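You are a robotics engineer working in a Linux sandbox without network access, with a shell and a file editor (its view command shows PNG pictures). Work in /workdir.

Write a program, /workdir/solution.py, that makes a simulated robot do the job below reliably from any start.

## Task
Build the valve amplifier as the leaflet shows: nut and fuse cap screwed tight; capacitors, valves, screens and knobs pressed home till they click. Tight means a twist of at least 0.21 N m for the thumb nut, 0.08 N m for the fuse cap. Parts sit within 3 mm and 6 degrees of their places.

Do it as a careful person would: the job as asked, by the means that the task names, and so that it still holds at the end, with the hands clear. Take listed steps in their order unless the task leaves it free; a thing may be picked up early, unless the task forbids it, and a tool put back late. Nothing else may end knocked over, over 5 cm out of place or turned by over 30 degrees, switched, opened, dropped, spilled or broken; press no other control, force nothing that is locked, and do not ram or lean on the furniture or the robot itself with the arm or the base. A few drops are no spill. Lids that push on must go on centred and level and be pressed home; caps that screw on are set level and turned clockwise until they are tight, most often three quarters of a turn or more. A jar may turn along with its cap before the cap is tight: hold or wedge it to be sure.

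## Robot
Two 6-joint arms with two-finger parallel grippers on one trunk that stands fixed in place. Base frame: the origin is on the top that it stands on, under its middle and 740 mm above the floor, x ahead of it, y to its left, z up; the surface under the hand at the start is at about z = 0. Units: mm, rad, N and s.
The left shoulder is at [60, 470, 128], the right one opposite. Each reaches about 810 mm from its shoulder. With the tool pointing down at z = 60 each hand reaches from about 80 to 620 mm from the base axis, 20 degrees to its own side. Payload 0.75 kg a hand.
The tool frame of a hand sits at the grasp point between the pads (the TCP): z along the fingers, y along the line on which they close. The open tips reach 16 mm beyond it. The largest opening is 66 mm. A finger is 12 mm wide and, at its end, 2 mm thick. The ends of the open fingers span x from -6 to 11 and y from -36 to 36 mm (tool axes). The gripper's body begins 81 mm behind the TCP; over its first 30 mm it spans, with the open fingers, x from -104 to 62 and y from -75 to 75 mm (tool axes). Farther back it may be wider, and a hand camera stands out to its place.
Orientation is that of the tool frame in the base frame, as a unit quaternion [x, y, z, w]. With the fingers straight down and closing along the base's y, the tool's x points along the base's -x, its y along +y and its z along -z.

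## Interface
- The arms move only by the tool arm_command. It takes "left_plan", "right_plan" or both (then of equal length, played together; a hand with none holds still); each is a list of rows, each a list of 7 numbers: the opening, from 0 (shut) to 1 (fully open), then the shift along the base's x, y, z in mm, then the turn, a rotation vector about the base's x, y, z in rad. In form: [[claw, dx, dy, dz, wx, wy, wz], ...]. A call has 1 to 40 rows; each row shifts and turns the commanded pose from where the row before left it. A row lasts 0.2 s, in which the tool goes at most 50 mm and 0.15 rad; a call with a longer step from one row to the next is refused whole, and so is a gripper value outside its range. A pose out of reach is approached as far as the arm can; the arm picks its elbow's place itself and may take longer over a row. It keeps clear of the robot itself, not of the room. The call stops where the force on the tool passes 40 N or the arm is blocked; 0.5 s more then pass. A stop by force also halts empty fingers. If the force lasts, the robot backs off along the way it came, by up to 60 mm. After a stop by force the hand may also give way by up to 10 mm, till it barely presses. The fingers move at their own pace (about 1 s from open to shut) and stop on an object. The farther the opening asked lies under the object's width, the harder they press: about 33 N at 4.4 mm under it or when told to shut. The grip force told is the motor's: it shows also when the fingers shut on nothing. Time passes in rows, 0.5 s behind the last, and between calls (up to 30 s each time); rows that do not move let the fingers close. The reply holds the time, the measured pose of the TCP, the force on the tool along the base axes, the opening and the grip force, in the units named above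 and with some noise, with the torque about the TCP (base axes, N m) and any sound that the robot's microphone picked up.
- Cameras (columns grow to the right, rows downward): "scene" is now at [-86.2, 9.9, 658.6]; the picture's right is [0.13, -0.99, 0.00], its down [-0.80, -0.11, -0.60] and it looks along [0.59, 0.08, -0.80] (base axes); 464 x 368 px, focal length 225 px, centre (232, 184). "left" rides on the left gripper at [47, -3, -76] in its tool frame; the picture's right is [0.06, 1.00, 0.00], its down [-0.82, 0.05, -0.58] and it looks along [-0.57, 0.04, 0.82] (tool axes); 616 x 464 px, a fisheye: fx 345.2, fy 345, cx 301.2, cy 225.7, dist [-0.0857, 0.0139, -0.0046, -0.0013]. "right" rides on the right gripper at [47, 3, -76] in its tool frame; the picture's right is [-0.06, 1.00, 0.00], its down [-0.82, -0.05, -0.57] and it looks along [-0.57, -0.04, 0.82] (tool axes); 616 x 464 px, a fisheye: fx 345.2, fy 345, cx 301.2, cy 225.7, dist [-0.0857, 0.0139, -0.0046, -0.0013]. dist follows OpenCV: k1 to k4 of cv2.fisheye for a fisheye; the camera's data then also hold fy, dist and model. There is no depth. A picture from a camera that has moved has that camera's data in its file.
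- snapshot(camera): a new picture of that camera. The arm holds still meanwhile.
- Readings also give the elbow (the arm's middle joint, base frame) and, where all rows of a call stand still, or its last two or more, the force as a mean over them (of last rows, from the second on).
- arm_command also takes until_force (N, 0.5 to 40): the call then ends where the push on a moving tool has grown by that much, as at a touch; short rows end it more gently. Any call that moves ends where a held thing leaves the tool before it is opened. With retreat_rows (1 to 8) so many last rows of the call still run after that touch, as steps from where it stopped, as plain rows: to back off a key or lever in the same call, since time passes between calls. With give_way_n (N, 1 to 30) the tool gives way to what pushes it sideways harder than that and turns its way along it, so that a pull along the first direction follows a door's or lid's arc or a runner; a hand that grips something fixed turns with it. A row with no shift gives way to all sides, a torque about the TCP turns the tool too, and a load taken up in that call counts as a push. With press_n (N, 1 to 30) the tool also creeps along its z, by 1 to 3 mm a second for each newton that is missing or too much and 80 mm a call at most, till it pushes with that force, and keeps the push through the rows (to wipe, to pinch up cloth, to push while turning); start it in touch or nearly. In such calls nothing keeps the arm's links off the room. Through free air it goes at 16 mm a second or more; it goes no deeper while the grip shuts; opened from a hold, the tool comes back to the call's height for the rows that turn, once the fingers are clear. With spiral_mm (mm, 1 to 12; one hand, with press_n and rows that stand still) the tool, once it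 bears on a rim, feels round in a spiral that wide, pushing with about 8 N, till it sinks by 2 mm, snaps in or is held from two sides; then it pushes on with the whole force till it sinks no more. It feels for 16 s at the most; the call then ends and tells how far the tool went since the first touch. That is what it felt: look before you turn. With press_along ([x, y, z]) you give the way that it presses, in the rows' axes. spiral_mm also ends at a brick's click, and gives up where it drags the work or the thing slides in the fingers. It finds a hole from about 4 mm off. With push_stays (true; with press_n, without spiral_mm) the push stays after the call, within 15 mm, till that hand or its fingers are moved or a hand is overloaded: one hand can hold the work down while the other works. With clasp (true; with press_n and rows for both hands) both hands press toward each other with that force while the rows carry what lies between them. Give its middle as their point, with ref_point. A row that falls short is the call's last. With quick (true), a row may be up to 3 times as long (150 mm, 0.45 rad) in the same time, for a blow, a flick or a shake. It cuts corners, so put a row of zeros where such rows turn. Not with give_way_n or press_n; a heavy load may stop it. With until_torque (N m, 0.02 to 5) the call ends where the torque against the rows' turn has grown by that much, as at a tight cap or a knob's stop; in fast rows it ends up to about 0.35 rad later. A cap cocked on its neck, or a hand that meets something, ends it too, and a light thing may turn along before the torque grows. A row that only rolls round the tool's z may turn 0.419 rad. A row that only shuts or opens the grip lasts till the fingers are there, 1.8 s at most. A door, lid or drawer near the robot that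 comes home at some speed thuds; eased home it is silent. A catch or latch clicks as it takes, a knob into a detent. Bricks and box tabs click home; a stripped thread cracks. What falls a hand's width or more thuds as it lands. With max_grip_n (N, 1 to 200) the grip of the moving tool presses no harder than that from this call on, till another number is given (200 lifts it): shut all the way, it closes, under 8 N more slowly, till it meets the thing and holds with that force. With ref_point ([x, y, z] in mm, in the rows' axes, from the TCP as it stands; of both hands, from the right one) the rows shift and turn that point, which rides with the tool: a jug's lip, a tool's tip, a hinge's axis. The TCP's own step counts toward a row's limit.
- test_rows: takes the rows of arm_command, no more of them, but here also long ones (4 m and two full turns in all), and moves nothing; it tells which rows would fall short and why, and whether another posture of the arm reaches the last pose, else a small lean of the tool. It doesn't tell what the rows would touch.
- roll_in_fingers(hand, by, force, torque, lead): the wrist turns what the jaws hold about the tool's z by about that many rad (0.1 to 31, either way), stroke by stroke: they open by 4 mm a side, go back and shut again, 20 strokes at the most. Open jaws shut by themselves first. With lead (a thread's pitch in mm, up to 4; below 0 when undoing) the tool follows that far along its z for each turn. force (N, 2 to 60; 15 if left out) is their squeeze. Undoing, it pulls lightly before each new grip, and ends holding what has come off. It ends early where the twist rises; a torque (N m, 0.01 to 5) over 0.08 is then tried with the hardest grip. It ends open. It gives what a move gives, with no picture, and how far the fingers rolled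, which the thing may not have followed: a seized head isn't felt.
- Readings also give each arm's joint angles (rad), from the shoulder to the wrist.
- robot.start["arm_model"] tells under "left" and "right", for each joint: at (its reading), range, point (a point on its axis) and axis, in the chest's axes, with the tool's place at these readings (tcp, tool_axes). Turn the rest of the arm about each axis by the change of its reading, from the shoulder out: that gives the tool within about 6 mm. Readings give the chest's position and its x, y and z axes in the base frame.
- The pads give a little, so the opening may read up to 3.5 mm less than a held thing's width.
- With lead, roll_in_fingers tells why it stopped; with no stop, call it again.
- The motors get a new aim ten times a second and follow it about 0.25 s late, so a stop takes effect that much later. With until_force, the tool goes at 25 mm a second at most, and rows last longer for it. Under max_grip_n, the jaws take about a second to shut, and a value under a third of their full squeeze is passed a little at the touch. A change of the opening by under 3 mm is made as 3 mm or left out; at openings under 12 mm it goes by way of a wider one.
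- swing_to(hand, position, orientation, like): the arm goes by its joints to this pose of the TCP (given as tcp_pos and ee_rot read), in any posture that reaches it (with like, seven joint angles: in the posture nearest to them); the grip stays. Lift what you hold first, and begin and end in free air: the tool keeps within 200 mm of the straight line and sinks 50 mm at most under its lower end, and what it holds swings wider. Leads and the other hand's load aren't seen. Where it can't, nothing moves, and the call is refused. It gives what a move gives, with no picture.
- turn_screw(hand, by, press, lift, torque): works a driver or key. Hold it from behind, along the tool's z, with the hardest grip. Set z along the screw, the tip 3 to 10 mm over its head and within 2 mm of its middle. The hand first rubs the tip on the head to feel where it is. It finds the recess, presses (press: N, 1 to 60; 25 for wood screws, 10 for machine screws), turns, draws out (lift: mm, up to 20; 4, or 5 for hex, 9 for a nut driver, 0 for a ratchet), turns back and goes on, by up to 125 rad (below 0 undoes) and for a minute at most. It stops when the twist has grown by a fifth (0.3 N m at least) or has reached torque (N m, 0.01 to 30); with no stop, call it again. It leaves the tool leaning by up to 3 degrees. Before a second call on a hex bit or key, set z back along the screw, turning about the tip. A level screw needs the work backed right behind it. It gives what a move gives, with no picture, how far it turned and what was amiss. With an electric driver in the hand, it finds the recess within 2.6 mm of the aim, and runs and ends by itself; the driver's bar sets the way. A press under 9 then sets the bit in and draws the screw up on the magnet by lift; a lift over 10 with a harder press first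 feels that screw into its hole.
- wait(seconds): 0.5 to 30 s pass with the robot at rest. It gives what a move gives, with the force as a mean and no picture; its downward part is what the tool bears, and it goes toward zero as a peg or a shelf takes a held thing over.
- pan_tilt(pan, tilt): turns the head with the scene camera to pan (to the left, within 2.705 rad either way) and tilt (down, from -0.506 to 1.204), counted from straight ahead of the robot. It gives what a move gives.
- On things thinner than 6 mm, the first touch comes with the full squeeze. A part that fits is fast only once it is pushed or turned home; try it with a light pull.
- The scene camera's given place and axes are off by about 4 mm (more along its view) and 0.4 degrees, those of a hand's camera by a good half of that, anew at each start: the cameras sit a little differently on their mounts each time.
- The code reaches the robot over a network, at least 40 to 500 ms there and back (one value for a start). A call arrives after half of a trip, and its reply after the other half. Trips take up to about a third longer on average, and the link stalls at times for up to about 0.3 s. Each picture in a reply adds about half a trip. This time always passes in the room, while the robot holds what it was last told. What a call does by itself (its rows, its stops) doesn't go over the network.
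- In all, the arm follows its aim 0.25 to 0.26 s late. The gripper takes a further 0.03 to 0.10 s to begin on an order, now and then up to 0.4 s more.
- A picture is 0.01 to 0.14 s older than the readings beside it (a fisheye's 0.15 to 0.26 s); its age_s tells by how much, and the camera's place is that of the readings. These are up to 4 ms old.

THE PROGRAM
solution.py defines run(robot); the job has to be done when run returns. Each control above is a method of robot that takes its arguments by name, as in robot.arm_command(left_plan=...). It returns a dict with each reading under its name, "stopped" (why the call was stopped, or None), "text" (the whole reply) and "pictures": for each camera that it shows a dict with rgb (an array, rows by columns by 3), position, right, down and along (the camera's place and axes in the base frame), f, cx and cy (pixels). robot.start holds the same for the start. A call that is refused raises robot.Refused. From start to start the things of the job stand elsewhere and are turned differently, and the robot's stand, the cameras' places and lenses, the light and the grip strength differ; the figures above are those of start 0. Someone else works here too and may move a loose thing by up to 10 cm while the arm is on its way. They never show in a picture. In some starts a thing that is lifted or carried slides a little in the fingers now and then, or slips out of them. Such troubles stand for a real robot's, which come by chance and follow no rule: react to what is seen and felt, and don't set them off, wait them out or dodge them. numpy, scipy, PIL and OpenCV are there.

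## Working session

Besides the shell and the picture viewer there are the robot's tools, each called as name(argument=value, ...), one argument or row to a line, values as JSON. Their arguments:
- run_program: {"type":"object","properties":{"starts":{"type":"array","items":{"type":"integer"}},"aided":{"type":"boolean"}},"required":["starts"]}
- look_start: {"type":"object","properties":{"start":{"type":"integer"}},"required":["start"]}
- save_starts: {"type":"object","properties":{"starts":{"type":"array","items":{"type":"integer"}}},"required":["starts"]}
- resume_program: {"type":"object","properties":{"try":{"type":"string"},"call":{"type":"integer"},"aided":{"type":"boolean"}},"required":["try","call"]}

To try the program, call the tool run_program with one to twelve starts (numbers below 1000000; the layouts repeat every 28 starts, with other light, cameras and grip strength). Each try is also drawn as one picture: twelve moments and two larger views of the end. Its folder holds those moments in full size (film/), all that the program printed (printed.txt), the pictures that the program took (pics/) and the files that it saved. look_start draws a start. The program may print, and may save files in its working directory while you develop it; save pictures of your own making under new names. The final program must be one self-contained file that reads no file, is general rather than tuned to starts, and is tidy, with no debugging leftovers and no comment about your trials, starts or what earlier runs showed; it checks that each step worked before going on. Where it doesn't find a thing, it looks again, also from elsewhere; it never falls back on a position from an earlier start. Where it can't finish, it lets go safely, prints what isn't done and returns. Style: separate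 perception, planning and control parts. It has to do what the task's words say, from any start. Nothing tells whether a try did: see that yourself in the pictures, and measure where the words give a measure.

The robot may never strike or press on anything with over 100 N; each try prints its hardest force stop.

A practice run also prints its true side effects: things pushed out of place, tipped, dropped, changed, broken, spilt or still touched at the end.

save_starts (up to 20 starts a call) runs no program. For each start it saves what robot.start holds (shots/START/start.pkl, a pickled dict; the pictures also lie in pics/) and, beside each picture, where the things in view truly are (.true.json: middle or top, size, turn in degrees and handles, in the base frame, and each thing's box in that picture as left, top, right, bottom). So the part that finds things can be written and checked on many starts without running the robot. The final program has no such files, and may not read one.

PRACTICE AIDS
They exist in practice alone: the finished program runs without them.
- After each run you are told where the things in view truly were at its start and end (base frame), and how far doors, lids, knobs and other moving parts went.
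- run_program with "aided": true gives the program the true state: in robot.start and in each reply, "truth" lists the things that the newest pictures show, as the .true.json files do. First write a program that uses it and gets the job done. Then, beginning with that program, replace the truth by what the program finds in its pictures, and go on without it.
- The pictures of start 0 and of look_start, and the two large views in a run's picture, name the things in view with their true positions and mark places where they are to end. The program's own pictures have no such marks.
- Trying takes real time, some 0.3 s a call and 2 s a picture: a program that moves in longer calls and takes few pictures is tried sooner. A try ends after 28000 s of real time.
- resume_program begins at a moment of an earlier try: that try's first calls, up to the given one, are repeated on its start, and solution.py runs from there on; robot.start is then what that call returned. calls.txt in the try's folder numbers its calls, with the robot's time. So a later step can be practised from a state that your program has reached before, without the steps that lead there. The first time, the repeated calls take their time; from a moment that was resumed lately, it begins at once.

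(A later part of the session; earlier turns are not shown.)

```bash
cd /workdir/dev; cat src/30_room.py src/32_moves.py
```

```text
# =====================================================================================================
# Planning: clearance, paths and views
# =====================================================================================================

FINGER_BALLS = np.array([(x, y, z, r) for xs, y, z, r in (
    ((-4.5, 7.5), 1.3, 14.5, 1.5), ((-3.5, 7.5), 2.6, 8.0, 2.6), ((-3.0, 7.5), 4.3, 0.0, 4.0), ((-5.0, 8.0), 6.8, -10.0, 6.0),
    ((-7.0, 8.0), 10.5, -24.0, 8.5), ((-10.0, 9.0), 15.0, -40.0, 12.0), ((-15.0, 15.0), 18.0, -60.0, 15.0)) for x in xs])
BODY_BALLS = np.array([(x, y, -91.0, 19.0) for x in (-14, 9) for y in (-60, -30, 0, 30, 60)]
                      + [(50, 0, -83, 13), (33, 0, -86, 10), (-86, -10, -117, 26), (-86, 10, -117, 26), (-50, 0, -120, 22),
                         (-5, 0, -125, 35), (-5, 0, -170, 40), (0, 0, -205, 42)])
NO_BALLS = np.zeros((0, 4))


def hand_balls(gap, load=NO_BALLS):
    """Balls (centre, radius) in the tool frame that fill the hand and what it holds."""
    finger = FINGER_BALLS + [0, gap / 2, 0, 0]
    return np.r_[finger, finger * [1, -1, 1, 1], BODY_BALLS, load]


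def corner_distance(sideways, lengthways):
    """The signed distance from a prism, given those from its outline and from its ends."""
    return np.sqrt(np.maximum(sideways, 0) ** 2 + np.maximum(lengthways, 0) ** 2) + np.minimum(np.maximum(sideways, lengthways), 0)


class Room:
    """What the arms have to keep clear of."""

    CELL = 5.0
    CORNER = np.array([-100.0, -900.0])
    CLUTTER_HEIGHT = 95.0
    ROBOT_POSTS = [(0, 0, 54, 50), (0, 0, 45, 105), (-8, 0, 28, 700), (60, 470, 105, 25), (60, -470, 105, 25),
                   (60, 470, 98, 215), (60, -470, 98, 215)]

    def __init__(self, calibration, leaflet):
        self.calibration, self.leaflet = calibration, leaflet
        self.parts, self.filled = [], []
        steps = np.meshgrid(np.arange(180), np.arange(380), [0], indexing="ij")
        self.cells = np.stack(steps, -1)[:, :, 0] * self.CELL + np.r_[self.CORNER, 0]
        self.bare = np.zeros(self.cells.shape[:2], bool)
        self.to_clutter = np.full(self.bare.shape, -50.0, np.float32)

    def update_clutter(self):
        """Whatever place was neither seen bare nor is taken by a known thing may hold someone else's things."""
        self.bare |= self.from_known(self.cells + 8 * UP, self.cylinders()) < 14
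        clutter = cv2.morphologyEx(np.uint8(~self.bare), cv2.MORPH_OPEN, np.ones((3, 3)))
        outside, inside = (cv2.distanceTransform(mask, cv2.DIST_L2, 5) for mask in (1 - clutter, clutter))
        self.to_clutter = (outside - inside) * np.float32(self.CELL)

    @property
    def seated(self):
        return [Part.at(seat.kind, seat.frame(self.calibration.chassis, seat.home)) for seat in self.filled]

    def loose(self, kind):
        return [part for part in self.parts if payload(part).kind is kind]

    def cylinders(self, without=None):
        """Rows of middle, axis, radius and half height for the robot's posts, the chassis's fittings and the parts."""
        fittings = ([(*BOLT, 3, BOLT_TOP), (*FUSE_HOLDER, 7, HOLDER_TOP)] + [(*at, 3, SHAFT_TOP) for at in DIALS.values()]
                    + [(x, y, r + 1, RIM_TOP) for x, y, *_, r in (*VALVE_RINGS.values(), *CLIP_RINGS.values())])
        rows = [(x, y, top / 2, *UP, r, top / 2) for x, y, r, top in self.ROBOT_POSTS]
        rows += [(*carry(self.calibration.chassis, [x, y, top / 2]), *UP, r, top / 2) for x, y, r, top in fittings]
        rows += [row for part in (*self.parts, *self.seated) if part is not without for row in part.cylinders()]
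        return np.array(rows)

    def from_furniture(self, points):
        """Distances from the chassis's box and the leaflet's wedge."""
        box = np.abs(carry(inverse(self.calibration.chassis), points)) - [*DECK_HALF, DECK]
        x, y, z = np.moveaxis(carry(inverse(self.leaflet), points), -1, 0)
        face = np.maximum(z * math.sin(LEAFLET_LEAN) - x * math.cos(LEAFLET_LEAN), z - LEAFLET_SIZE[1] * math.cos(LEAFLET_LEAN))
        return np.minimum(corner_distance(corner_distance(box[..., 0], box[..., 1]), box[..., 2]),
                          corner_distance(np.abs(y) - LEAFLET_SIZE[0] / 2, face))

    def from_clutter(self, points):
        sideways = sample(self.to_clutter, ((points[..., :2] - self.CORNER) / self.CELL)[..., ::-1], -50)
        return corner_distance(sideways, points[..., 2] - self.CLUTTER_HEIGHT)

    def from_known(self, points, cylinders):
        if points.size > 30000:
            return np.concatenate([self.from_known(half, cylinders) for half in np.array_split(points.reshape(-1, 3), 2)]).reshape(points.shape[:-1])
        flat, cylinders = points.reshape(-1, 3).astype(np.float32), cylinders.astype(np.float32)
        middles, axes = cylinders[:, :3], cylinders[:, 3:6]
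        along = flat @ axes.T - (middles * axes).sum(1)
        squared = (flat ** 2).sum(1)[:, None] - 2 * flat @ middles.T + (middles ** 2).sum(1) - along ** 2
        near = corner_distance(np.sqrt(np.maximum(squared, 0)) - cylinders[:, 6], np.abs(along) - cylinders[:, 7]).min(1)
        return np.minimum(near, self.from_furniture(flat)).reshape(points.shape[:-1])

    def distances(self, points, cylinders):
        """How far points lie from the nearest thing that stands on the table."""
        return np.minimum(self.from_known(points, cylinders), self.from_clutter(points))

    def clearances(self, tools, balls, cylinders):
        """For each tool pose and each ball, its clearance from things and its height over the table."""
        centres = balls[:, :3] @ np.swapaxes(tools[..., :3, :3], -1, -2) + tools[..., None, :3, 3]
        return self.distances(centres, cylinders) - balls[:, 3], centres[..., 2] - balls[:, 3]

    def least_clearance(self, tools, balls, cylinders):
        return np.minimum(*self.clearances(tools, balls, cylinders)).min(-1)

    def in_work_area(self, points):
        """Which points lie over the part of the table where this job's things can be."""
        free = [np.hypot(points[..., 0] - x, points[..., 1] - y) > radius for x, y, radius, _ in self.ROBOT_POSTS]
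        return (np.all(free, 0) & (np.abs(points[..., 0] - 360) < 360) & (self.from_furniture(points) > 0)
                & (np.abs(carry(inverse(self.leaflet), points)[..., 1]) < 570))

    def hidden(self, eye, points):
        """Which points the chassis or the leaflet hide from an eye."""
        steps = (eye - points)[..., None, :] * np.array([0.03, 0.07, 0.12, 0.2, 0.3, 0.45, 0.6, 0.8])[:, None]
        return (self.from_furniture(points[..., None, :] + steps) < 0).any(-1)


def travel_time(start, end):
    """Roughly how many seconds a move between two postures takes."""
    change = np.abs(end - start)
    return np.maximum(2.0 * change[..., :3].max(-1), 1.4 * change[..., 3:].max(-1))


def transit(room, arm, start, end, balls, margin):
    """Postures that lead from one to another, with the arm raised no more than needed to keep clear on the way."""
    share = np.linspace(0, 1, 5 + int(6 * travel_time(start, end)))
    cylinders, best = room.cylinders(), None
    for lift, ramp in [(0.0, 1)] + [(lift, ramp) for lift in (0.08, 0.16, 0.25, 0.35, 0.5, 0.7) for ramp in (0.3, 0.1)]:
        hump = np.sin(np.clip(np.minimum(share, 1 - share) / ramp, 0, 1) * math.pi / 2)
        progress = np.clip(1.2 * share - 0.1, 0, 1) if ramp == 0.1 else share
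        path = start + progress[:, None] * (end - start) + hump[:, None] * lift * np.array([0, -1, 0.3, 0, 0.4, 0])
        path = np.clip(path, np.minimum(arm.LOW + 0.1, np.minimum(start, end)), np.maximum(arm.HIGH - 0.1, np.maximum(start, end)))
        tools = np.array([arm.forward(q) for q in path])
        clear = room.least_clearance(tools, balls, cylinders)
        from_ends = [np.linalg.norm(tools[:, :3, 3] - tools[i, :3, 3], axis=1) for i in (0, -1)]
        wanted = np.minimum(margin, np.minimum(clear[0] + 0.2 * from_ends[0], clear[-1] + 0.2 * from_ends[1]) - 2)
        lack = (wanted - clear).max()
        if best is None or lack < best[0] - 1:
            best = lack, path
        if lack <= 0:
            break
    return best[1][1:]


class ViewPlanner:
    """Picks the hand-camera views that tell most about the arms' errors or about the unseen table."""

    def __init__(self, room, side, template):
        self.room, self.side, self.template = room, side, template
        arm, mount = room.calibration.arms[side], room.calibration.mount(side)
        random = np.random.default_rng(0)
        tools = np.array([pose(rotation(heading(towards) * lean) @ hand_turn(out * arm.sign + math.pi + spin),
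                               arm.shoulder * [1, 1, 0] + heading(out * arm.sign) * far + UP * height)
                          for out, far, height, spin, towards, lean in random.uniform(
                              [-1.55, 170, 160, -2.2, 0, 0], [0.5, 640, 250, 2.2, 2 * math.pi, 0.85], (3500, 6))])
        x, y, z = carry(inverse(room.leaflet), tools[:, :3, 3]).T
        self.tools = tools[(arm.ease(tools) > 0) & (np.abs(y) < 560) & (x < z * math.tan(LEAFLET_LEAN) - 110)]
        self.postures, self.cameras = arm.solve(self.tools), self.tools @ mount
        self.unused = np.ones(len(self.tools), bool)
        self.refresh()

    def refresh(self, load=NO_BALLS):
        self.clear = self.room.least_clearance(self.tools, hand_balls(MAX_GAP, load), self.room.cylinders())

    def sight(self, points, farthest):
        """Which views see which points from near and steeply enough."""
        rows = []
        for cameras in np.array_split(self.cameras, 20):
            rays = points - cameras[:, None, :3, 3]
            distance = np.linalg.norm(rays, axis=-1)
            free = sample(self.template.margin, self.template.pixels(rays @ cameras[:, :3, :3]), 1) == 0
            rows.append(free & (distance < farthest) & (rays[..., 2] < -0.55 * distance))
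        return np.concatenate(rows)

    def choose(self, gains, now, least_clear):
        value = np.where(self.unused & (self.clear > least_clear), gains / (4 + travel_time(now, self.postures)), -1)
        index = value.argmax()
        self.unused[index] = False
        return index if value[index] > 0 else None

    def for_calibration(self, now):
        model = self.room.calibration
        rings = MARKS.points[MARKS.kinds != MARKS.BORDER][::12]
        share = self.sight(carry(model.chassis, np.r_[rings, MARKS.points[MARKS.owners == "edge"][::5]]), 520).mean(1)
        if sum(sighting[0] == self.side for sighting in model.sightings) < 2:
            return self.choose(share ** 4 * (share > 0.2), now, 55)
        gains = np.zeros(len(share))
        for i in np.flatnonzero(share > min(0.4, 0.6 * share.max())):
            gains[i] = model.worth(self.side, self.postures[i]) ** 2
        return self.choose(gains, now, 35)

    def for_table(self, cover, now):
        gains = cover.sum(1)
        return self.choose(gains * (gains >= 6), now, 35)

    def coverage(self, points):
        """Which views show which points of the table well."""
        sight = self.sight(points, 400)
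        views, spots = np.nonzero(sight & (self.room.from_furniture(points) < 90))
        sight[views, spots] = ~self.room.hidden(self.cameras[views, :3, 3], points[spots])
        return sight


def lookouts_around_origin():
    """Tool poses, leaning every way, whose camera has the origin in free view between or behind the open fingers."""
    leans = [np.zeros(3)] + [heading(k * math.pi / 4) * lean for lean in (0.3, 0.55) for k in range(8)]
    turns = [rotation(lean) @ hand_turn(k * math.pi / 12) for lean in leans for k in range(24)]
    return np.array([pose(turn, -turn @ spot) for turn in turns for spot in ((-15, 0, 95), (-45, 0, 90), (-75, 0, 75), (-20, 0, 140))])


LOOKOUTS = lookouts_around_origin()


def lookout(room, side, part, stance, tried):
    """A tool pose near the stance for a close look at a part, from another side than the tried eyes; None if there is none.

    A lying capacitor or screen has to show an end, which tells its way round; any other part is looked at from above.
    """
    arm, tools = room.calibration.arms[side], shifted(LOOKOUTS, part.middle)
    tools = tools[arm.ease(tools) > 0]
    if not len(tools):
        return None
    eyes = (tools @ room.calibration.mount(side))[:, :3, 3]
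    sights = unit(eyes - part.middle)
    costs = travel_time(arm.solve(stance), arm.solve(tools)) + 0.03 * np.maximum(np.linalg.norm(eyes - part.middle, axis=1) - 200, 0)
    if part.state == LYING and part.kind in TUBES:
        facing = np.abs(sights @ part.axis)
        costs += 20 * np.maximum(0.64 - facing, 0) + 10 * np.maximum(0.7 - sights[:, 2], 0)
    else:
        costs += 15 * np.maximum(0.9 - sights[:, 2], 0)
    for eye in tried:
        costs += 15 * np.maximum(0.5 - np.linalg.norm(sights - unit(eye - part.middle), axis=1), 0)
    best = np.argsort(costs)[:400]
    clear = room.least_clearance(tools[best], hand_balls(MAX_GAP), room.cylinders())
    ends = part.foot + np.array([[0], [part.kind.height]]) * part.axis
    rays = ends[:, None] + (eyes[best, None, None] - ends[:, None]) * np.linspace(0.08, 0.7, 9)[:, None]
    in_view = room.from_known(rays, room.cylinders(without=part)).min((1, 2))
    costs = np.where(clear > 12, costs[best] + 0.3 * np.maximum(28 - clear, 0) + 0.4 * np.clip(6 - in_view, 0, 12), np.inf)
    return tools[best[costs.argmin()]] if np.isfinite(costs.min()) else None


# =====================================================================================================
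# Planning: grips, and the way of a part to its seat
# =====================================================================================================

# For each kind: the width that the fingers meet, the height of their tips in a grip from above, and that of a slanted grip.
HOLDS = {TRANSFORMER: (58, 6, 15), DISC: (21.6, 4.8, 8), NUT: (28, 3.5, 7), FUSE: (6.3, 20, 25), FUSE_CAP: (22, 9, 15),
         CAPACITOR: (30, 20, 28), SCREEN: (29, 25, 31), GREEN_VALVE: (20, 19, 30), RED_VALVE: (26, 29, 38),
         BLACK_VALVE: (31, 40, 47), RED_KNOB: (23, 7, 11), BLUE_KNOB: (23, 7, 11), YELLOW_KNOB: (23, 7, 11)}
UPRIGHT_SLANTS, RAISING_SLANTS = (0, 10, -10, 20, -20, 28, -28), (36, 43, 50, -48, -55, -61)
RELAYING_SLANTS = (75, -75, 90, -90, 105, -105, 128, -128, 142, -142)
SPINS = np.array([pose(rotation(UP * angle)) for angle in np.arange(48) * math.pi / 24])


class Grip:
    """How a part sits in the fingers: they close across its axis, and slant by so many degrees from it."""

    def __init__(self, kind, slant):
        self.kind, self.slant = kind, slant
        self.width, tips, height = HOLDS[kind]
        turn = hand_turn(0, math.radians(slant))
        place = -turn @ (PAD * [kind not in (NUT, FUSE_CAP), 1, 1])
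        corners = place + TIP * turn[:, 2] + TIP_EDGES[:, None] * turn[:, 0]
        if slant in UPRIGHT_SLANTS:
            place[2] += tips - corners[:, 2].min()
        else:
            beyond = max((np.sign(slant) * corners[:, 0]).max() - kind.radius + 2.5, 0)
            place += [-np.sign(slant) * beyond, 0, height]
        self.tool = pose(turn, place)

    @property
    def load(self):
        """Balls in the tool frame that fill the part."""
        kind = self.kind
        heights = np.linspace(0.3 * min(kind.radius, kind.height), kind.height - 0.3 * min(kind.radius, kind.height), 4)
        if kind.height > 1.5 * kind.radius:
            centres, radius = heights[:, None] * UP, kind.radius
        else:
            radius = kind.height / 2 + 1
            centres = (kind.radius - radius + 2) * SPINS[::6, :3, 0] + UP * kind.height / 2
        return np.c_[carry(inverse(self.tool), centres), np.full(len(centres), radius)]


def lowest_tip(tool):
    """The height of the lowest corner of the fingertips."""
    return tool[2, 3] + TIP * tool[2, 2] + (TIP_EDGES * tool[2, 0]).min()


def payload(part):
    """What the fingers take of a find."""
    return Part(FUSE, part.foot + UP * FUSE_IN_STAND, UP) if part.kind is FUSE_STAND else part


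def aligned(tool, held, foot, axis):
    """The pose near that of the tool which puts the part held in it on this foot and axis."""
    frame = tool @ held
    return nudged(frame, np.r_[foot - frame[:3, 3], turn_between(frame[:3, 2], axis)]) @ inverse(held)


def free_roll(room, arm, tool):
    """The angles of the last joint between which the hand can roll from this pose: back first, then forth."""
    angles = np.arange(-60, 61) * 0.1
    tools = tool @ np.array([pose(rotation(UP * angle)) for angle in angles])
    spin = arm.solve(tool)[5] - arm.sign * angles
    free = (room.least_clearance(tools, BODY_BALLS, room.cylinders()) > 10) & (np.abs(spin) < 2.75)
    return spin[60 - np.argmin(np.r_[free[59::-1], False])], spin[60 + np.argmin(np.r_[free[61:], False])]


@dataclass
class Stance:
    """Where a hand stands to take or leave a part, and how far it opens there."""

    tool: np.ndarray
    opening: float


@dataclass
class Move:
    """One carry of a part, to its seat or to a stop on the table."""

    side: str
    grip: Grip
    take: Stance
    leave: Stance
    stop: Part
    cost: float


class MovePlanner:
    """Finds the safest chain of carries from where a part is to its seat, with stops on the table to change the grip or the hand."""

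    HOVER, STOP_COST = 50.0, 14.0

    def __init__(self, room, part, seat, shunned, favoured=None):
        """Grips (side, slant) that have failed are shunned, and the hand that has just looked at the part is favoured."""
        self.room, self.seat, self.shunned, self.favoured = room, seat, shunned, favoured
        self.part = payload(part)
        self.cylinders = room.cylinders(without=part)

    def finger_costs(self, tools, grip):
        """For each tool pose, the cost and size of the opening that best keeps the fingers off the neighbours."""
        openings, costs = np.minimum(grip.width + np.array([16, 10, 6]), MAX_GAP), []
        for opening, extra in zip(openings, (0, 1, 3)):
            things, table = self.room.clearances(tools, hand_balls(opening)[:2 * len(FINGER_BALLS)], self.cylinders)
            near = things.min(-1)
            costs.append(np.where((near > -3) & (table.min(-1) > 1), extra + 0.5 * np.maximum(4 - near, 0) ** 2, np.inf))
        return np.min(costs, 0), openings[np.argmin(costs, 0)]

    def view_costs(self, tools):
        """Costs for the hand's camera looking out over the chassis's edge and not across its deck."""
        seen = carry(inverse(self.room.calibration.chassis), tools[:, :3, 3] - 90 * tools[:, :3, 0])
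        return np.clip((np.abs(seen[:, :2]) - DECK_HALF).max(1) / 12, 0, 4)

    def rate(self, arm, grip, frames, rise, in_the_open=False, at_seat=False):
        """For each frame of the part, the cost of the best stance, its tool pose and its opening."""
        tools = frames[:, None] @ SPINS[::4 if in_the_open else 1] @ grip.tool
        roll = np.abs(tools[..., 2, 1])
        usable = (tools[..., 2, 2] < (-0.55 if grip.slant > 0 else -0.45)) & (roll < (0.01 if in_the_open else 0.51))
        ease = np.full(usable.shape, -1.0)
        ease[usable] = np.minimum(arm.ease(tools[usable]), arm.ease(shifted(tools[usable], UP * rise)) + 0.05)
        usable = ease > 0
        costs, openings = np.full(usable.shape, np.inf), np.full(usable.shape, min(grip.width + 24, MAX_GAP), float)
        if usable.any():
            q, chosen = arm.solve(tools[usable]), tools[usable]
            things, table = self.room.clearances(chosen, BODY_BALLS, self.cylinders)
            body = np.minimum(things.min(-1), table.min(-1))
            costs[usable] = (np.where(body > 7, 0.04 * np.maximum(22 - body, 0) ** 2, np.inf) + 25 * np.maximum(0.25 - ease[usable], 0)
                             + 40 * roll[usable] ** 2 + 5 * roll[usable] + np.abs(q) @ [0, 0, 0, 0.5, 0, 0.4] + 4 * np.maximum(0.8 - q[:, 4], 0))
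            if not in_the_open:
                extra, openings[usable] = self.finger_costs(chosen, grip)
                costs[usable] += extra + at_seat * self.view_costs(chosen)
        best = np.arange(len(frames)), costs.argmin(1)
        return costs[best], tools[best], openings[best]

    def stops(self, count, lying):
        """Poses of the part at free places of the table that lie near its way."""
        spots = self.room.cells[::8, ::8].reshape(-1, 3)
        spots = spots[self.room.in_work_area(spots)]
        kind = self.part.kind
        free = self.room.distances(spots + UP * 10, self.cylinders) - (kind.height / 2 if lying else kind.radius)
        target = self.seat.frame(self.room.calibration.chassis, 0)[:3, 3]
        detour = np.linalg.norm(spots - self.part.middle, axis=1) + np.linalg.norm(spots - target, axis=1)
        order = np.argsort(detour + 6 * np.maximum(60 - free, 0))
        order = order[free[order] > 22][:count]
        extras = 0.004 * detour[order] + 0.1 * np.maximum(50 - free[order], 0)
        if not lying:
            return [Part(kind, spot, UP) for spot in spots[order]], extras
        axes = SPINS[::6, :3, 0]
        return ([Part(kind, spot + UP * kind.radius - axis * kind.height / 2, axis) for spot in spots[order] for axis in axes],
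                np.repeat(extras, len(axes)))

    def search(self, slants, stops, extras):
        """The first carry of the cheapest chain over these stops, or None."""
        start, end = self.part.frame, self.seat.frame(self.room.calibration.chassis, self.seat.home)
        between = np.array([stop.frame for stop in stops]).reshape(-1, 4, 4)
        holds, rated = [(side, Grip(self.part.kind, slant)) for side in SIDES for slant in slants], []
        for side, grip in holds:
            arm = self.room.calibration.arms[side]
            here = self.rate(arm, grip, start[None], self.HOVER)
            there = self.rate(arm, grip, end[None], self.seat.clear - self.seat.home + 15, at_seat=True)
            here[0][0] += 12 * self.shunned.count((side, grip.slant)) + 4 * (self.favoured not in (side, None))
            there[0][0] += 0.004 * grip.slant ** 2 + 0.25 * abs(grip.slant)
            if grip.slant not in ((0,) if self.seat.way == SCREW else UPRIGHT_SLANTS):
                there[0][0] = np.inf
            rated.append([np.concatenate(v) for v in zip(here, there, self.rate(arm, grip, between, self.HOVER, True))])
        costs = np.array([cost for cost, _, _ in rated])
        to_go = np.r_[np.inf, 0.0, np.full(len(stops), np.inf)]
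        for _ in range(3):
            onward = (costs + to_go).min(1)
            to_go[2:] = (costs[:, 2:] + onward[:, None]).min(0) + self.STOP_COST + extras
        totals = costs[:, :1] + costs + to_go
        hold, node = np.unravel_index(totals.argmin(), totals.shape)
        if not np.isfinite(totals[hold, node]):
            return None
        take, leave = (Stance(rated[hold][1][i], rated[hold][2][i]) for i in (0, node))
        return Move(*holds[hold], take, leave, stops[node - 2] if node > 1 else None, totals[hold, node])

    def plan(self):
        """The next carry, or None if no hand gets at the part."""
        best = self.search(UPRIGHT_SLANTS, [], np.zeros(0))
        if (best is None or best.cost > 1.5 * self.STOP_COST) and self.part.kind is not FUSE:
            best = self.search(UPRIGHT_SLANTS + RAISING_SLANTS, *self.stops(90, False))
        if best is None or best.cost > 5.5 * self.STOP_COST:
            (standing, a), (lying, b) = self.stops(40, False), self.stops(25, True)
            wider = self.search(UPRIGHT_SLANTS + RAISING_SLANTS + RELAYING_SLANTS, standing + lying, np.r_[a, b])
            best = min(filter(None, (best, wider)), key=lambda move: move.cost, default=None)
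        return best
```

```bash
cd /workdir/dev; cat src/50_scout.py src/27_edges.py src/10_geometry.py
```

```text
# =====================================================================================================
# Control: looking around
# =====================================================================================================

class Scout:
    """Takes the cameras around: calibrates the arms, maps the table and keeps track of the parts."""

    NEAR, EVERYWHERE = 150, 2000

    def __init__(self, rig):
        self.rig, self.model = rig, rig.calibration
        self.room, self.spots, self.views = None, None, {}

    def find_furniture(self):
        for pan in (None, 0.0, 0.35, -0.35):
            if pan is not None:
                self.rig.call("pan_tilt", pan=pan, tilt=1.0)
            picture = self.rig.overview()
            chassis = find_chassis(picture)
            if chassis is not None:
                self.model.new_chassis_place(chassis)
                room = self.room = self.rig.room = Room(self.model, find_leaflet(picture, chassis))
                spots = room.cells[::4, ::4].reshape(-1, 3) + UP * 10
                self.spots = spots[room.in_work_area(spots) & (np.abs(spots[:, 0] - 350) < 320) & (room.from_furniture(spots) > 12)]
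                return
        raise Trouble("the chassis is not to be seen")

    def set_up_camera(self, hand):
        picture = Picture(self.rig.robot.start["pictures"][hand.side])
        picture.block_fingers(picture.place @ inverse(self.model.mounts[hand.side]), MAX_GAP)
        wood = self.spots[~self.room.hidden(picture.eye, self.spots) & (self.room.from_furniture(self.spots) > 25)]
        hand.balance = white_balance(picture, wood)
        self.views[hand.side] = ViewPlanner(self.room, hand.side, picture)

    def view(self, hand, index):
        """A picture from one of the planned views, or from as far towards it as the arm gets."""
        try:
            hand.travel(self.views[hand.side].postures[index], rest=3)
        except Trouble:
            hand.send(hand.still(3))
        return hand.look()

    def sight_chassis(self, picture, rough):
        """Adds what the picture tells of the chassis to the calibration; tells whether it was made out."""
        side, joints, _ = picture.taken
        camera = inverse(self.model.chassis) @ picture.place
        if rough:
            camera = search_chassis(picture, camera)
        camera, information, share = track_chassis(picture, camera, picture.blocked, [], np.array([10] * 3 + [0.1] * 3))
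        if share > 0.6:
            self.model.add(side, joints, camera, information)
        return share > 0.6

    def survey_with(self, hand, unseen):
        """Calibrates one arm on the chassis, then looks at the unseen spots of its side. Returns the pictures."""
        side, views = hand.side, self.views[hand.side]
        cover, pictures, sighted = views.coverage(self.spots), [], 0
        while sighted < 6:
            index = views.for_calibration(hand.posture)
            if index is None or len(pictures) > 14:
                raise Trouble(f"the {side} hand's camera does not make out the chassis")
            pictures.append(self.view(hand, index))
            sighted += self.sight_chassis(pictures[-1], sighted < 3)
            unseen &= ~cover[index] | (sighted < 3)
        own = (self.spots[:, 1] > self.model.chassis[1, 3] - 40) | (side == "right")
        for _ in range(10):
            index = views.for_table(cover[:, unseen & own], hand.posture)
            if index is None:
                break
            pictures.append(self.view(hand, index))
            self.sight_chassis(pictures[-1], False)
            unseen &= ~cover[index]
        hand.park()
        self.model.mounts[side] = camera_seat(pictures, self.model.mounts[side])
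        for _ in range(3):
            self.model.refit()
        return pictures

    def survey(self):
        for hand in self.rig.hands.values():
            hand.move(hand.parking)
        self.find_furniture()
        unseen, pictures = np.ones(len(self.spots), bool), []
        for hand in self.rig.hands.values():
            self.set_up_camera(hand)
            pictures += self.survey_with(hand, unseen)
        for picture in pictures:
            self.rig.place(picture)
        self.book(take_stock(pictures, self.room, KIT), pictures)

    def book(self, parts, pictures):
        self.room.parts += parts
        for picture in pictures:
            self.room.bare |= bare_cells(picture, self.room.cells)
        self.room.update_clutter()

    def search(self, kind, near, radius):
        """Takes new pictures of the table around a place and books a part of this kind that they show, however it lies."""
        spots = self.spots[np.linalg.norm((self.spots - near)[:, :2], axis=1) < radius]
        unseen, pictures = np.ones(len(spots), bool), []
        for side in sorted(SIDES, key=lambda side: np.linalg.norm(self.model.arms[side].shoulder - near)):
            hand, views = self.rig.hands[side], self.views[side]
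            hand.claw = 1.0
            views.refresh()
            cover = views.coverage(spots)
            for _ in range(10):
                index = views.for_table(cover[:, unseen], hand.posture)
                if index is None:
                    break
                pictures.append(self.view(self.rig.use(side), index))
                unseen &= ~cover[index]
        if kind is FUSE and not self.room.loose(EMPTY_STAND):
            kind = FUSE_STAND
        found = take_stock(pictures, self.room, {kind: 1}, self.room.parts, any_state=kind is not FUSE_STAND)
        note('search', kind.name, radius, [(f.middle, f.state, round(f.fit, 2)) for f in found])
        self.book(found, pictures)

    def inspect(self, part, move):
        """Looks at a part from close by, if need be from several sides, and books it as it is seen."""
        hand, eyes, found = self.rig.use(move.side), [], False
        hand.claw = 1.0
        while len(eyes) < 2 + found:
            tool = lookout(self.room, hand.side, part, move.take.tool, eyes)
            if tool is None:
                raise Trouble(f"the {hand.side} hand gets no view of the {part.kind.name}")
            hand.travel(hand.arm.solve(tool), rest=3)
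            picture = hand.look()
            eyes.append(picture.eye)
            seen = seen_close(picture, part)
            note('look', part.kind.name, seen.state, 'fit', float(seen.fit), 'view', seen.view, 'way', float(part.way_round), float(seen.way_round), 'moved', seen.middle - part.middle, 'turn', math.degrees(math.acos(np.clip(seen.axis @ part.axis, -1, 1))))
            if seen.fit > 0.17:
                self.room.parts[self.room.parts.index(part)] = seen
                part, found = seen, True
                if part.state != LYING or part.way_round > 0.35:
                    break
        if not found:
            self.room.parts.remove(part)
            self.search(payload(part).kind, part.middle, self.NEAR)
            raise Trouble(f"the {part.kind.name} is not where it was")
        return part

    def chassis_seen(self, picture, held, doubt):
        """The chassis frame as a hand's camera sees it past the part in the fingers, or None.

        The chassis may have slid on the table by about so many mm.
        """
        side, joints, _ = picture.taken
        guess = inverse(self.model.chassis) @ picture.place
        blocked = picture.behind([row for part in (*self.room.parts, *self.room.seated, held) for row in part.cylinders()])
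        for slid in (False, True):
            camera, information, share = track_chassis(picture, slide_chassis(picture, guess, doubt) if slid else guess, blocked,
                                                       ["BOLT"] * bool(self.room.filled), np.array([2.0] * 3 + [0.008] * 3))
            note('track', float(share), 'shift', (picture.place @ inverse(camera) @ inverse(self.model.chassis) @ np.r_[held.foot, 1])[:3] - held.foot)
            if share > 0.6:
                self.model.new_chassis_place(picture.place @ inverse(camera))
                self.model.add(side, joints, camera, information)
                self.rig.place(picture)
                return picture.place @ inverse(camera)
        return None

    def find_chassis_again(self, hand, kind, held):
        """Looks for the chassis from further off, with a part held in the fingers."""
        views = self.views[hand.side]
        views.refresh(hand.load)
        for doubt in (16, 45, 45):
            index = views.for_calibration(hand.posture)
            if index is not None:
                picture = self.view(hand, index)
                if self.chassis_seen(picture, Part.at(kind, hand.tool @ held), doubt) is not None:
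                    return
        raise Trouble("the chassis is not where it was")


# =====================================================================================================
# Perception: a part's exact pose, from its edges in a close picture
# =====================================================================================================

@lru_cache(maxsize=2)
def edge_field(picture, blur):
    """At each pixel, the doubled angle of the edge there as a vector that is the longer the sharper the edge is."""
    image = cv2.GaussianBlur(np.log(picture.rgb + np.float32(12)), (0, 0), blur)
    dx, dy = (cv2.Sobel(image, -1, *order, scale=blur / 8) for order in ((1, 0), (0, 1)))
    doubled = np.dstack([(dy * dy - dx * dx).sum(-1), -2 * (dx * dy).sum(-1)])
    return doubled / (np.linalg.norm(doubled, axis=-1, keepdims=True) + 0.001) ** 0.75


def outline(kind, eye):
    """Points on the edges that an eye sees of a part, and the edges' directions, all in the part's frame."""
    points, along = [], []
    for height, radius in kind.rims:
        angles = np.linspace(0, 2 * math.pi, 16 + int(2 * radius), endpoint=False)
        ring = np.c_[np.cos(angles), np.sin(angles), 0 * angles]
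        points.append(radius * ring + UP * height)
        along.append(np.cross(UP, ring))
    for low, high, radius in kind.walls:
        heights = np.arange(low + 1, high, 2.5)[:, None]
        for side in (-1, 1) * int(np.hypot(*eye[:2]) > 1.5 * radius):
            points.append(radius * heading(math.atan2(eye[1], eye[0]) + side * math.acos(radius / np.hypot(*eye[:2]))) + UP * heights)
            along.append(UP + 0 * heights)
    if kind.upright:
        centre = UP * (kind.height - kind.radius)
        sight, share = unit(eye - centre), kind.radius / np.linalg.norm(eye - centre)
        ring = np.array([heading(angle) for angle in np.arange(48) * math.pi / 24]) @ [*square_to(sight), sight]
        dome = kind.radius * (share * sight + math.sqrt(1 - share ** 2) * ring)
        points.append(centre + dome[dome[:, 2] > 0])
        along.append(np.cross(sight, ring)[dome[:, 2] > 0])
    points, along = np.concatenate(points), np.concatenate(along)
    rays = points + unit(eye - points) * np.arange(1, 60, 1.0)[:, None, None]
    radii, heights = np.hypot(rays[..., 0], rays[..., 1]), rays[..., 2]
    hidden = np.any([(radii < radius - 0.3) & (low + 0.2 < heights) & (heights < high - 0.2) for low, high, radius in kind.walls], (0, 1))
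    return points[~hidden], along[~hidden]


def fit_edges(picture, kind, frame, motions, pivot):
    """Moves a part's frame till its edges lie on those of the picture; returns it with how sharp they are there.

    The rows of motions are the usual shifts and turns about the pivot; much larger ones need clear evidence.
    """
    def moved(guesses):
        steps = guesses @ motions
        turns = Rotation.from_rotvec(steps[:, 3:]).as_matrix()
        return turns @ frame[:3, :3], pivot + steps[:, :3] + turns @ (frame[:3, 3] - pivot)

    reach = np.abs(motions[:, :3]).sum(1) + np.abs(motions[:, 3:]).sum(1) * kind.height / 2
    pixel = np.linalg.norm(pivot - picture.eye) / picture.focal[0]
    best, random = np.zeros(len(motions)), np.random.default_rng(0)
    for blur, spread in ((2.0, np.linspace(0, 5, 2000)[:, None]), (1.0, np.ones((200, 1)) * np.minimum(2 * pixel / reach, 1))):
        here = pose(*(value[0] for value in moved(best[None])))
        points, along = outline(kind, carry(inverse(here), picture.eye))
        pixels = picture.project(carry(here, points))
        x, y = unit(picture.project(carry(here, points + 0.1 * along)) - pixels).T
        doubled, edges = np.c_[x * x - y * y, 2 * x * y], edge_field(picture, blur)

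        def responses(guesses):
            rots, feet = moved(guesses)
            return (sample(edges, picture.project(points @ np.swapaxes(rots, 1, 2) + feet[:, None])) * doubled).sum(-1)

        best, _ = climb(lambda guesses: responses(guesses).mean(1) - 0.035 * np.log1p((guesses ** 2).sum(1) / 3),
                        best + random.normal(size=(len(spread), len(best))) * spread, np.minimum(blur * pixel / reach, 1.5), 4, 150)
    return pose(*(value[0] for value in moved(best[None]))), float(np.clip(responses(best[None]) / 0.25, -1, 1).mean())


def fit_held(picture, tool, kind, held):
    """Where a part truly sits in the fingers, which may have let it slide or swing a little."""
    motions = np.diag([0.7, 0.2, 1.2, 0, 0.008, 0])[[0, 1, 2, 4]] @ np.kron(np.eye(2), tool[:3, :3].T)
    frame, sharpness = fit_edges(picture, kind, tool @ held, motions, carry(tool, PAD))
    note('in hand', sharpness, step_between(held, inverse(tool) @ frame) * [1, 1, 1, 57.3, 57.3, 57.3])
    return inverse(tool) @ frame


# =====================================================================================================
# Geometry
# =====================================================================================================

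UP = np.array([0.0, 0.0, 1.0])


def unit(v):
    return v / np.maximum(np.linalg.norm(v, axis=-1, keepdims=True), 1e-12)


def heading(angle):
    return np.array([math.cos(angle), math.sin(angle), 0.0])


def rotation(vector):
    return cv2.Rodrigues(np.asarray(vector, float))[0]


def rotation_vector(matrix):
    return Rotation.from_matrix(matrix).as_rotvec()


def turn_between(a, b):
    """The rotation vector that takes the unit vector a to the unit vector b."""
    axis = np.cross(a, b)
    return unit(axis) * math.atan2(np.linalg.norm(axis), a @ b)


def pose(rot=None, place=(0, 0, 0)):
    result = np.eye(4)
    if rot is not None:
        result[:3, :3] = rot
    result[:3, 3] = place
    return result


def inverse(frame):
    return pose(frame[:3, :3].T, -frame[:3, :3].T @ frame[:3, 3])


def carry(frame, points):
    return np.asarray(points, float) @ frame[:3, :3].T + frame[:3, 3]


def nudged(frame, step):
    """The frame shifted by step[:3] and turned about its own origin by step[3:], both in the outer axes."""
    return pose(rotation(step[3:]) @ frame[:3, :3], frame[:3, 3] + step[:3])


def shifted(frames, shift):
    result = frames.copy()
    result[..., :3, 3] += shift
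    return result


def step_between(start, end):
    return np.r_[end[:3, 3] - start[:3, 3], rotation_vector(end[:3, :3] @ start[:3, :3].T)]


def square_to(axis):
    """Two unit vectors at right angles to the axis and to each other."""
    first = unit(np.cross(axis, [1.0, 0, 0] if abs(axis[2]) > 0.7 else UP))
    return first, np.cross(axis, first)


def hand_turn(azimuth, lean=0.0):
    """Tool axes with the fingers down, the camera's side towards the azimuth, the tips leant that way."""
    side = heading(azimuth)
    x = side * math.cos(lean) + UP * math.sin(lean)
    z = side * math.sin(lean) - UP * math.cos(lean)
    return np.column_stack([x, np.cross(z, x), z])


class Kinematics:
    """An arm of ideal build: its six joint angles and its tool pose."""

    UPPER_ARM = (59.55, 300.0)
    FOREARM = 300.0
    HAND = 199.7
    LOW = np.array([-3.05, -1.81, 0.035, -3.05, -1.83, -3.05])
    HIGH = np.array([3.05, 1.22, 3.10, 3.05, 2.199, 3.05])
    FLANGE = np.array([[0, 0, 1.0], [0, 1, 0], [-1, 0, 0]])

    def __init__(self, side):
        self.sign = 1 if side == "left" else -1
        self.shoulder = np.array([60.0, 470.0 * self.sign, 128.0])

    def chain(self, q):
        """The tool pose, with a point on each joint's axis and the axes."""
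        s = self.sign
        axes = np.array([[0, 0, -s], [0, 1, 0], [0, 1, 0], [-s, 0, 0], [0, 1, 0], [-s, 0, 0]], float)
        links = ([0, 0, 0], [self.UPPER_ARM[0], 0, self.UPPER_ARM[1]], [self.FOREARM, 0, 0],
                 [0, 0, 0], [0, 0, 0], [self.HAND, 0, 0])
        rot, place, points = np.eye(3), self.shoulder, np.zeros((6, 3))
        for i, angle in enumerate(q - np.array([0, 0, math.pi / 2, 0, 0, 0])):
            turn = rotation(axes[i] * angle)
            points[i], axes[i] = place, rot @ axes[i]
            rot = rot @ turn
            place = place + rot @ links[i]
        return pose(rot @ self.FLANGE, place), points, axes

    def forward(self, q):
        return self.chain(q)[0]

    def refine(self, q, place):
        """Sharpens coarse joint readings by the finer reading of the tool's place."""
        tool, points, axes = self.chain(q)
        slopes = np.cross(axes, tool[:3, 3] - points)
        return q + slopes @ np.linalg.solve(slopes.T @ slopes + 150 ** 2 * np.eye(3), place - tool[:3, 3])

    def wrist(self, tools):
        return tools[..., :3, 3] - self.HAND * tools[..., :3, 2] - self.shoulder

    def solve(self, tools):
        """The joint angles for tool poses, elbow up and wrist unflipped; NaN where they are too far."""
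        x, y, z = np.moveaxis(self.wrist(tools), -1, 0)
        upper, span = math.hypot(*self.UPPER_ARM), np.sqrt(x * x + y * y + z * z)
        span = np.where((100 < span) & (span < upper + self.FOREARM), span, np.nan)
        bend, azimuth = math.atan2(*self.UPPER_ARM), np.arctan2(y, x)
        q2 = np.arctan2(np.hypot(x, y), z) - np.arccos((upper ** 2 + span ** 2 - self.FOREARM ** 2) / (2 * upper * span)) - bend
        q3 = math.pi - np.arccos((upper ** 2 + self.FOREARM ** 2 - span ** 2) / (2 * upper * self.FOREARM)) + bend
        c, s, level, rise = np.cos(azimuth), np.sin(azimuth), np.sin(q2 + q3), np.cos(q2 + q3)
        forearm = np.array([[c * level, s * level, rise], [-s, c, 0 * c], [-c * rise, -s * rise, level]])
        m = np.moveaxis(forearm, (0, 1), (-2, -1)) @ tools[..., :3, :3] @ self.FLANGE.T
        roll, spin = np.arctan2(m[..., 1, 0], -m[..., 2, 0]), np.arctan2(m[..., 0, 1], m[..., 0, 2])
        pitch = np.arccos(np.clip(m[..., 0, 0], -1, 1))
        return np.stack([-self.sign * azimuth, q2, q3, -self.sign * roll, pitch, -self.sign * spin], -1)

    def ease(self, tools):
        """How many rad the poses leave to spare from every limit and from a straight wrist or elbow; below 0: too few."""
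        q, wrist = self.solve(tools), self.wrist(tools)
        spare = np.minimum(q - self.LOW - [0.17, 0.17, 0.46, 0.17, 2.18, 0.17], self.HIGH - q - [0.17, 0.1, 0.1, 0.17, 0.12, 0.17])
        return np.nan_to_num(np.minimum(spare.min(-1), np.hypot(wrist[..., 0], wrist[..., 1]) / 110 - 1), nan=-1.0)

    def weight_torques(self, tool, points, axes):
        """What the links' weight asks of each joint, in N m."""
        masses = ((0.3 * points[1] + 0.7 * points[2], 0.79, 2), (0.6 * points[2] + 0.4 * points[4], 0.74, 3),
                  (0.55 * points[4] + 0.45 * tool[:3, 3], 0.75, 6))
        torques = np.zeros(6)
        for place, mass, joints in masses:
            arm = (place - points[:joints]) * 9.81e-3 * mass
            torques[:joints] += axes[:joints, 1] * arm[:, 0] - axes[:joints, 0] * arm[:, 1]
        return torques
```

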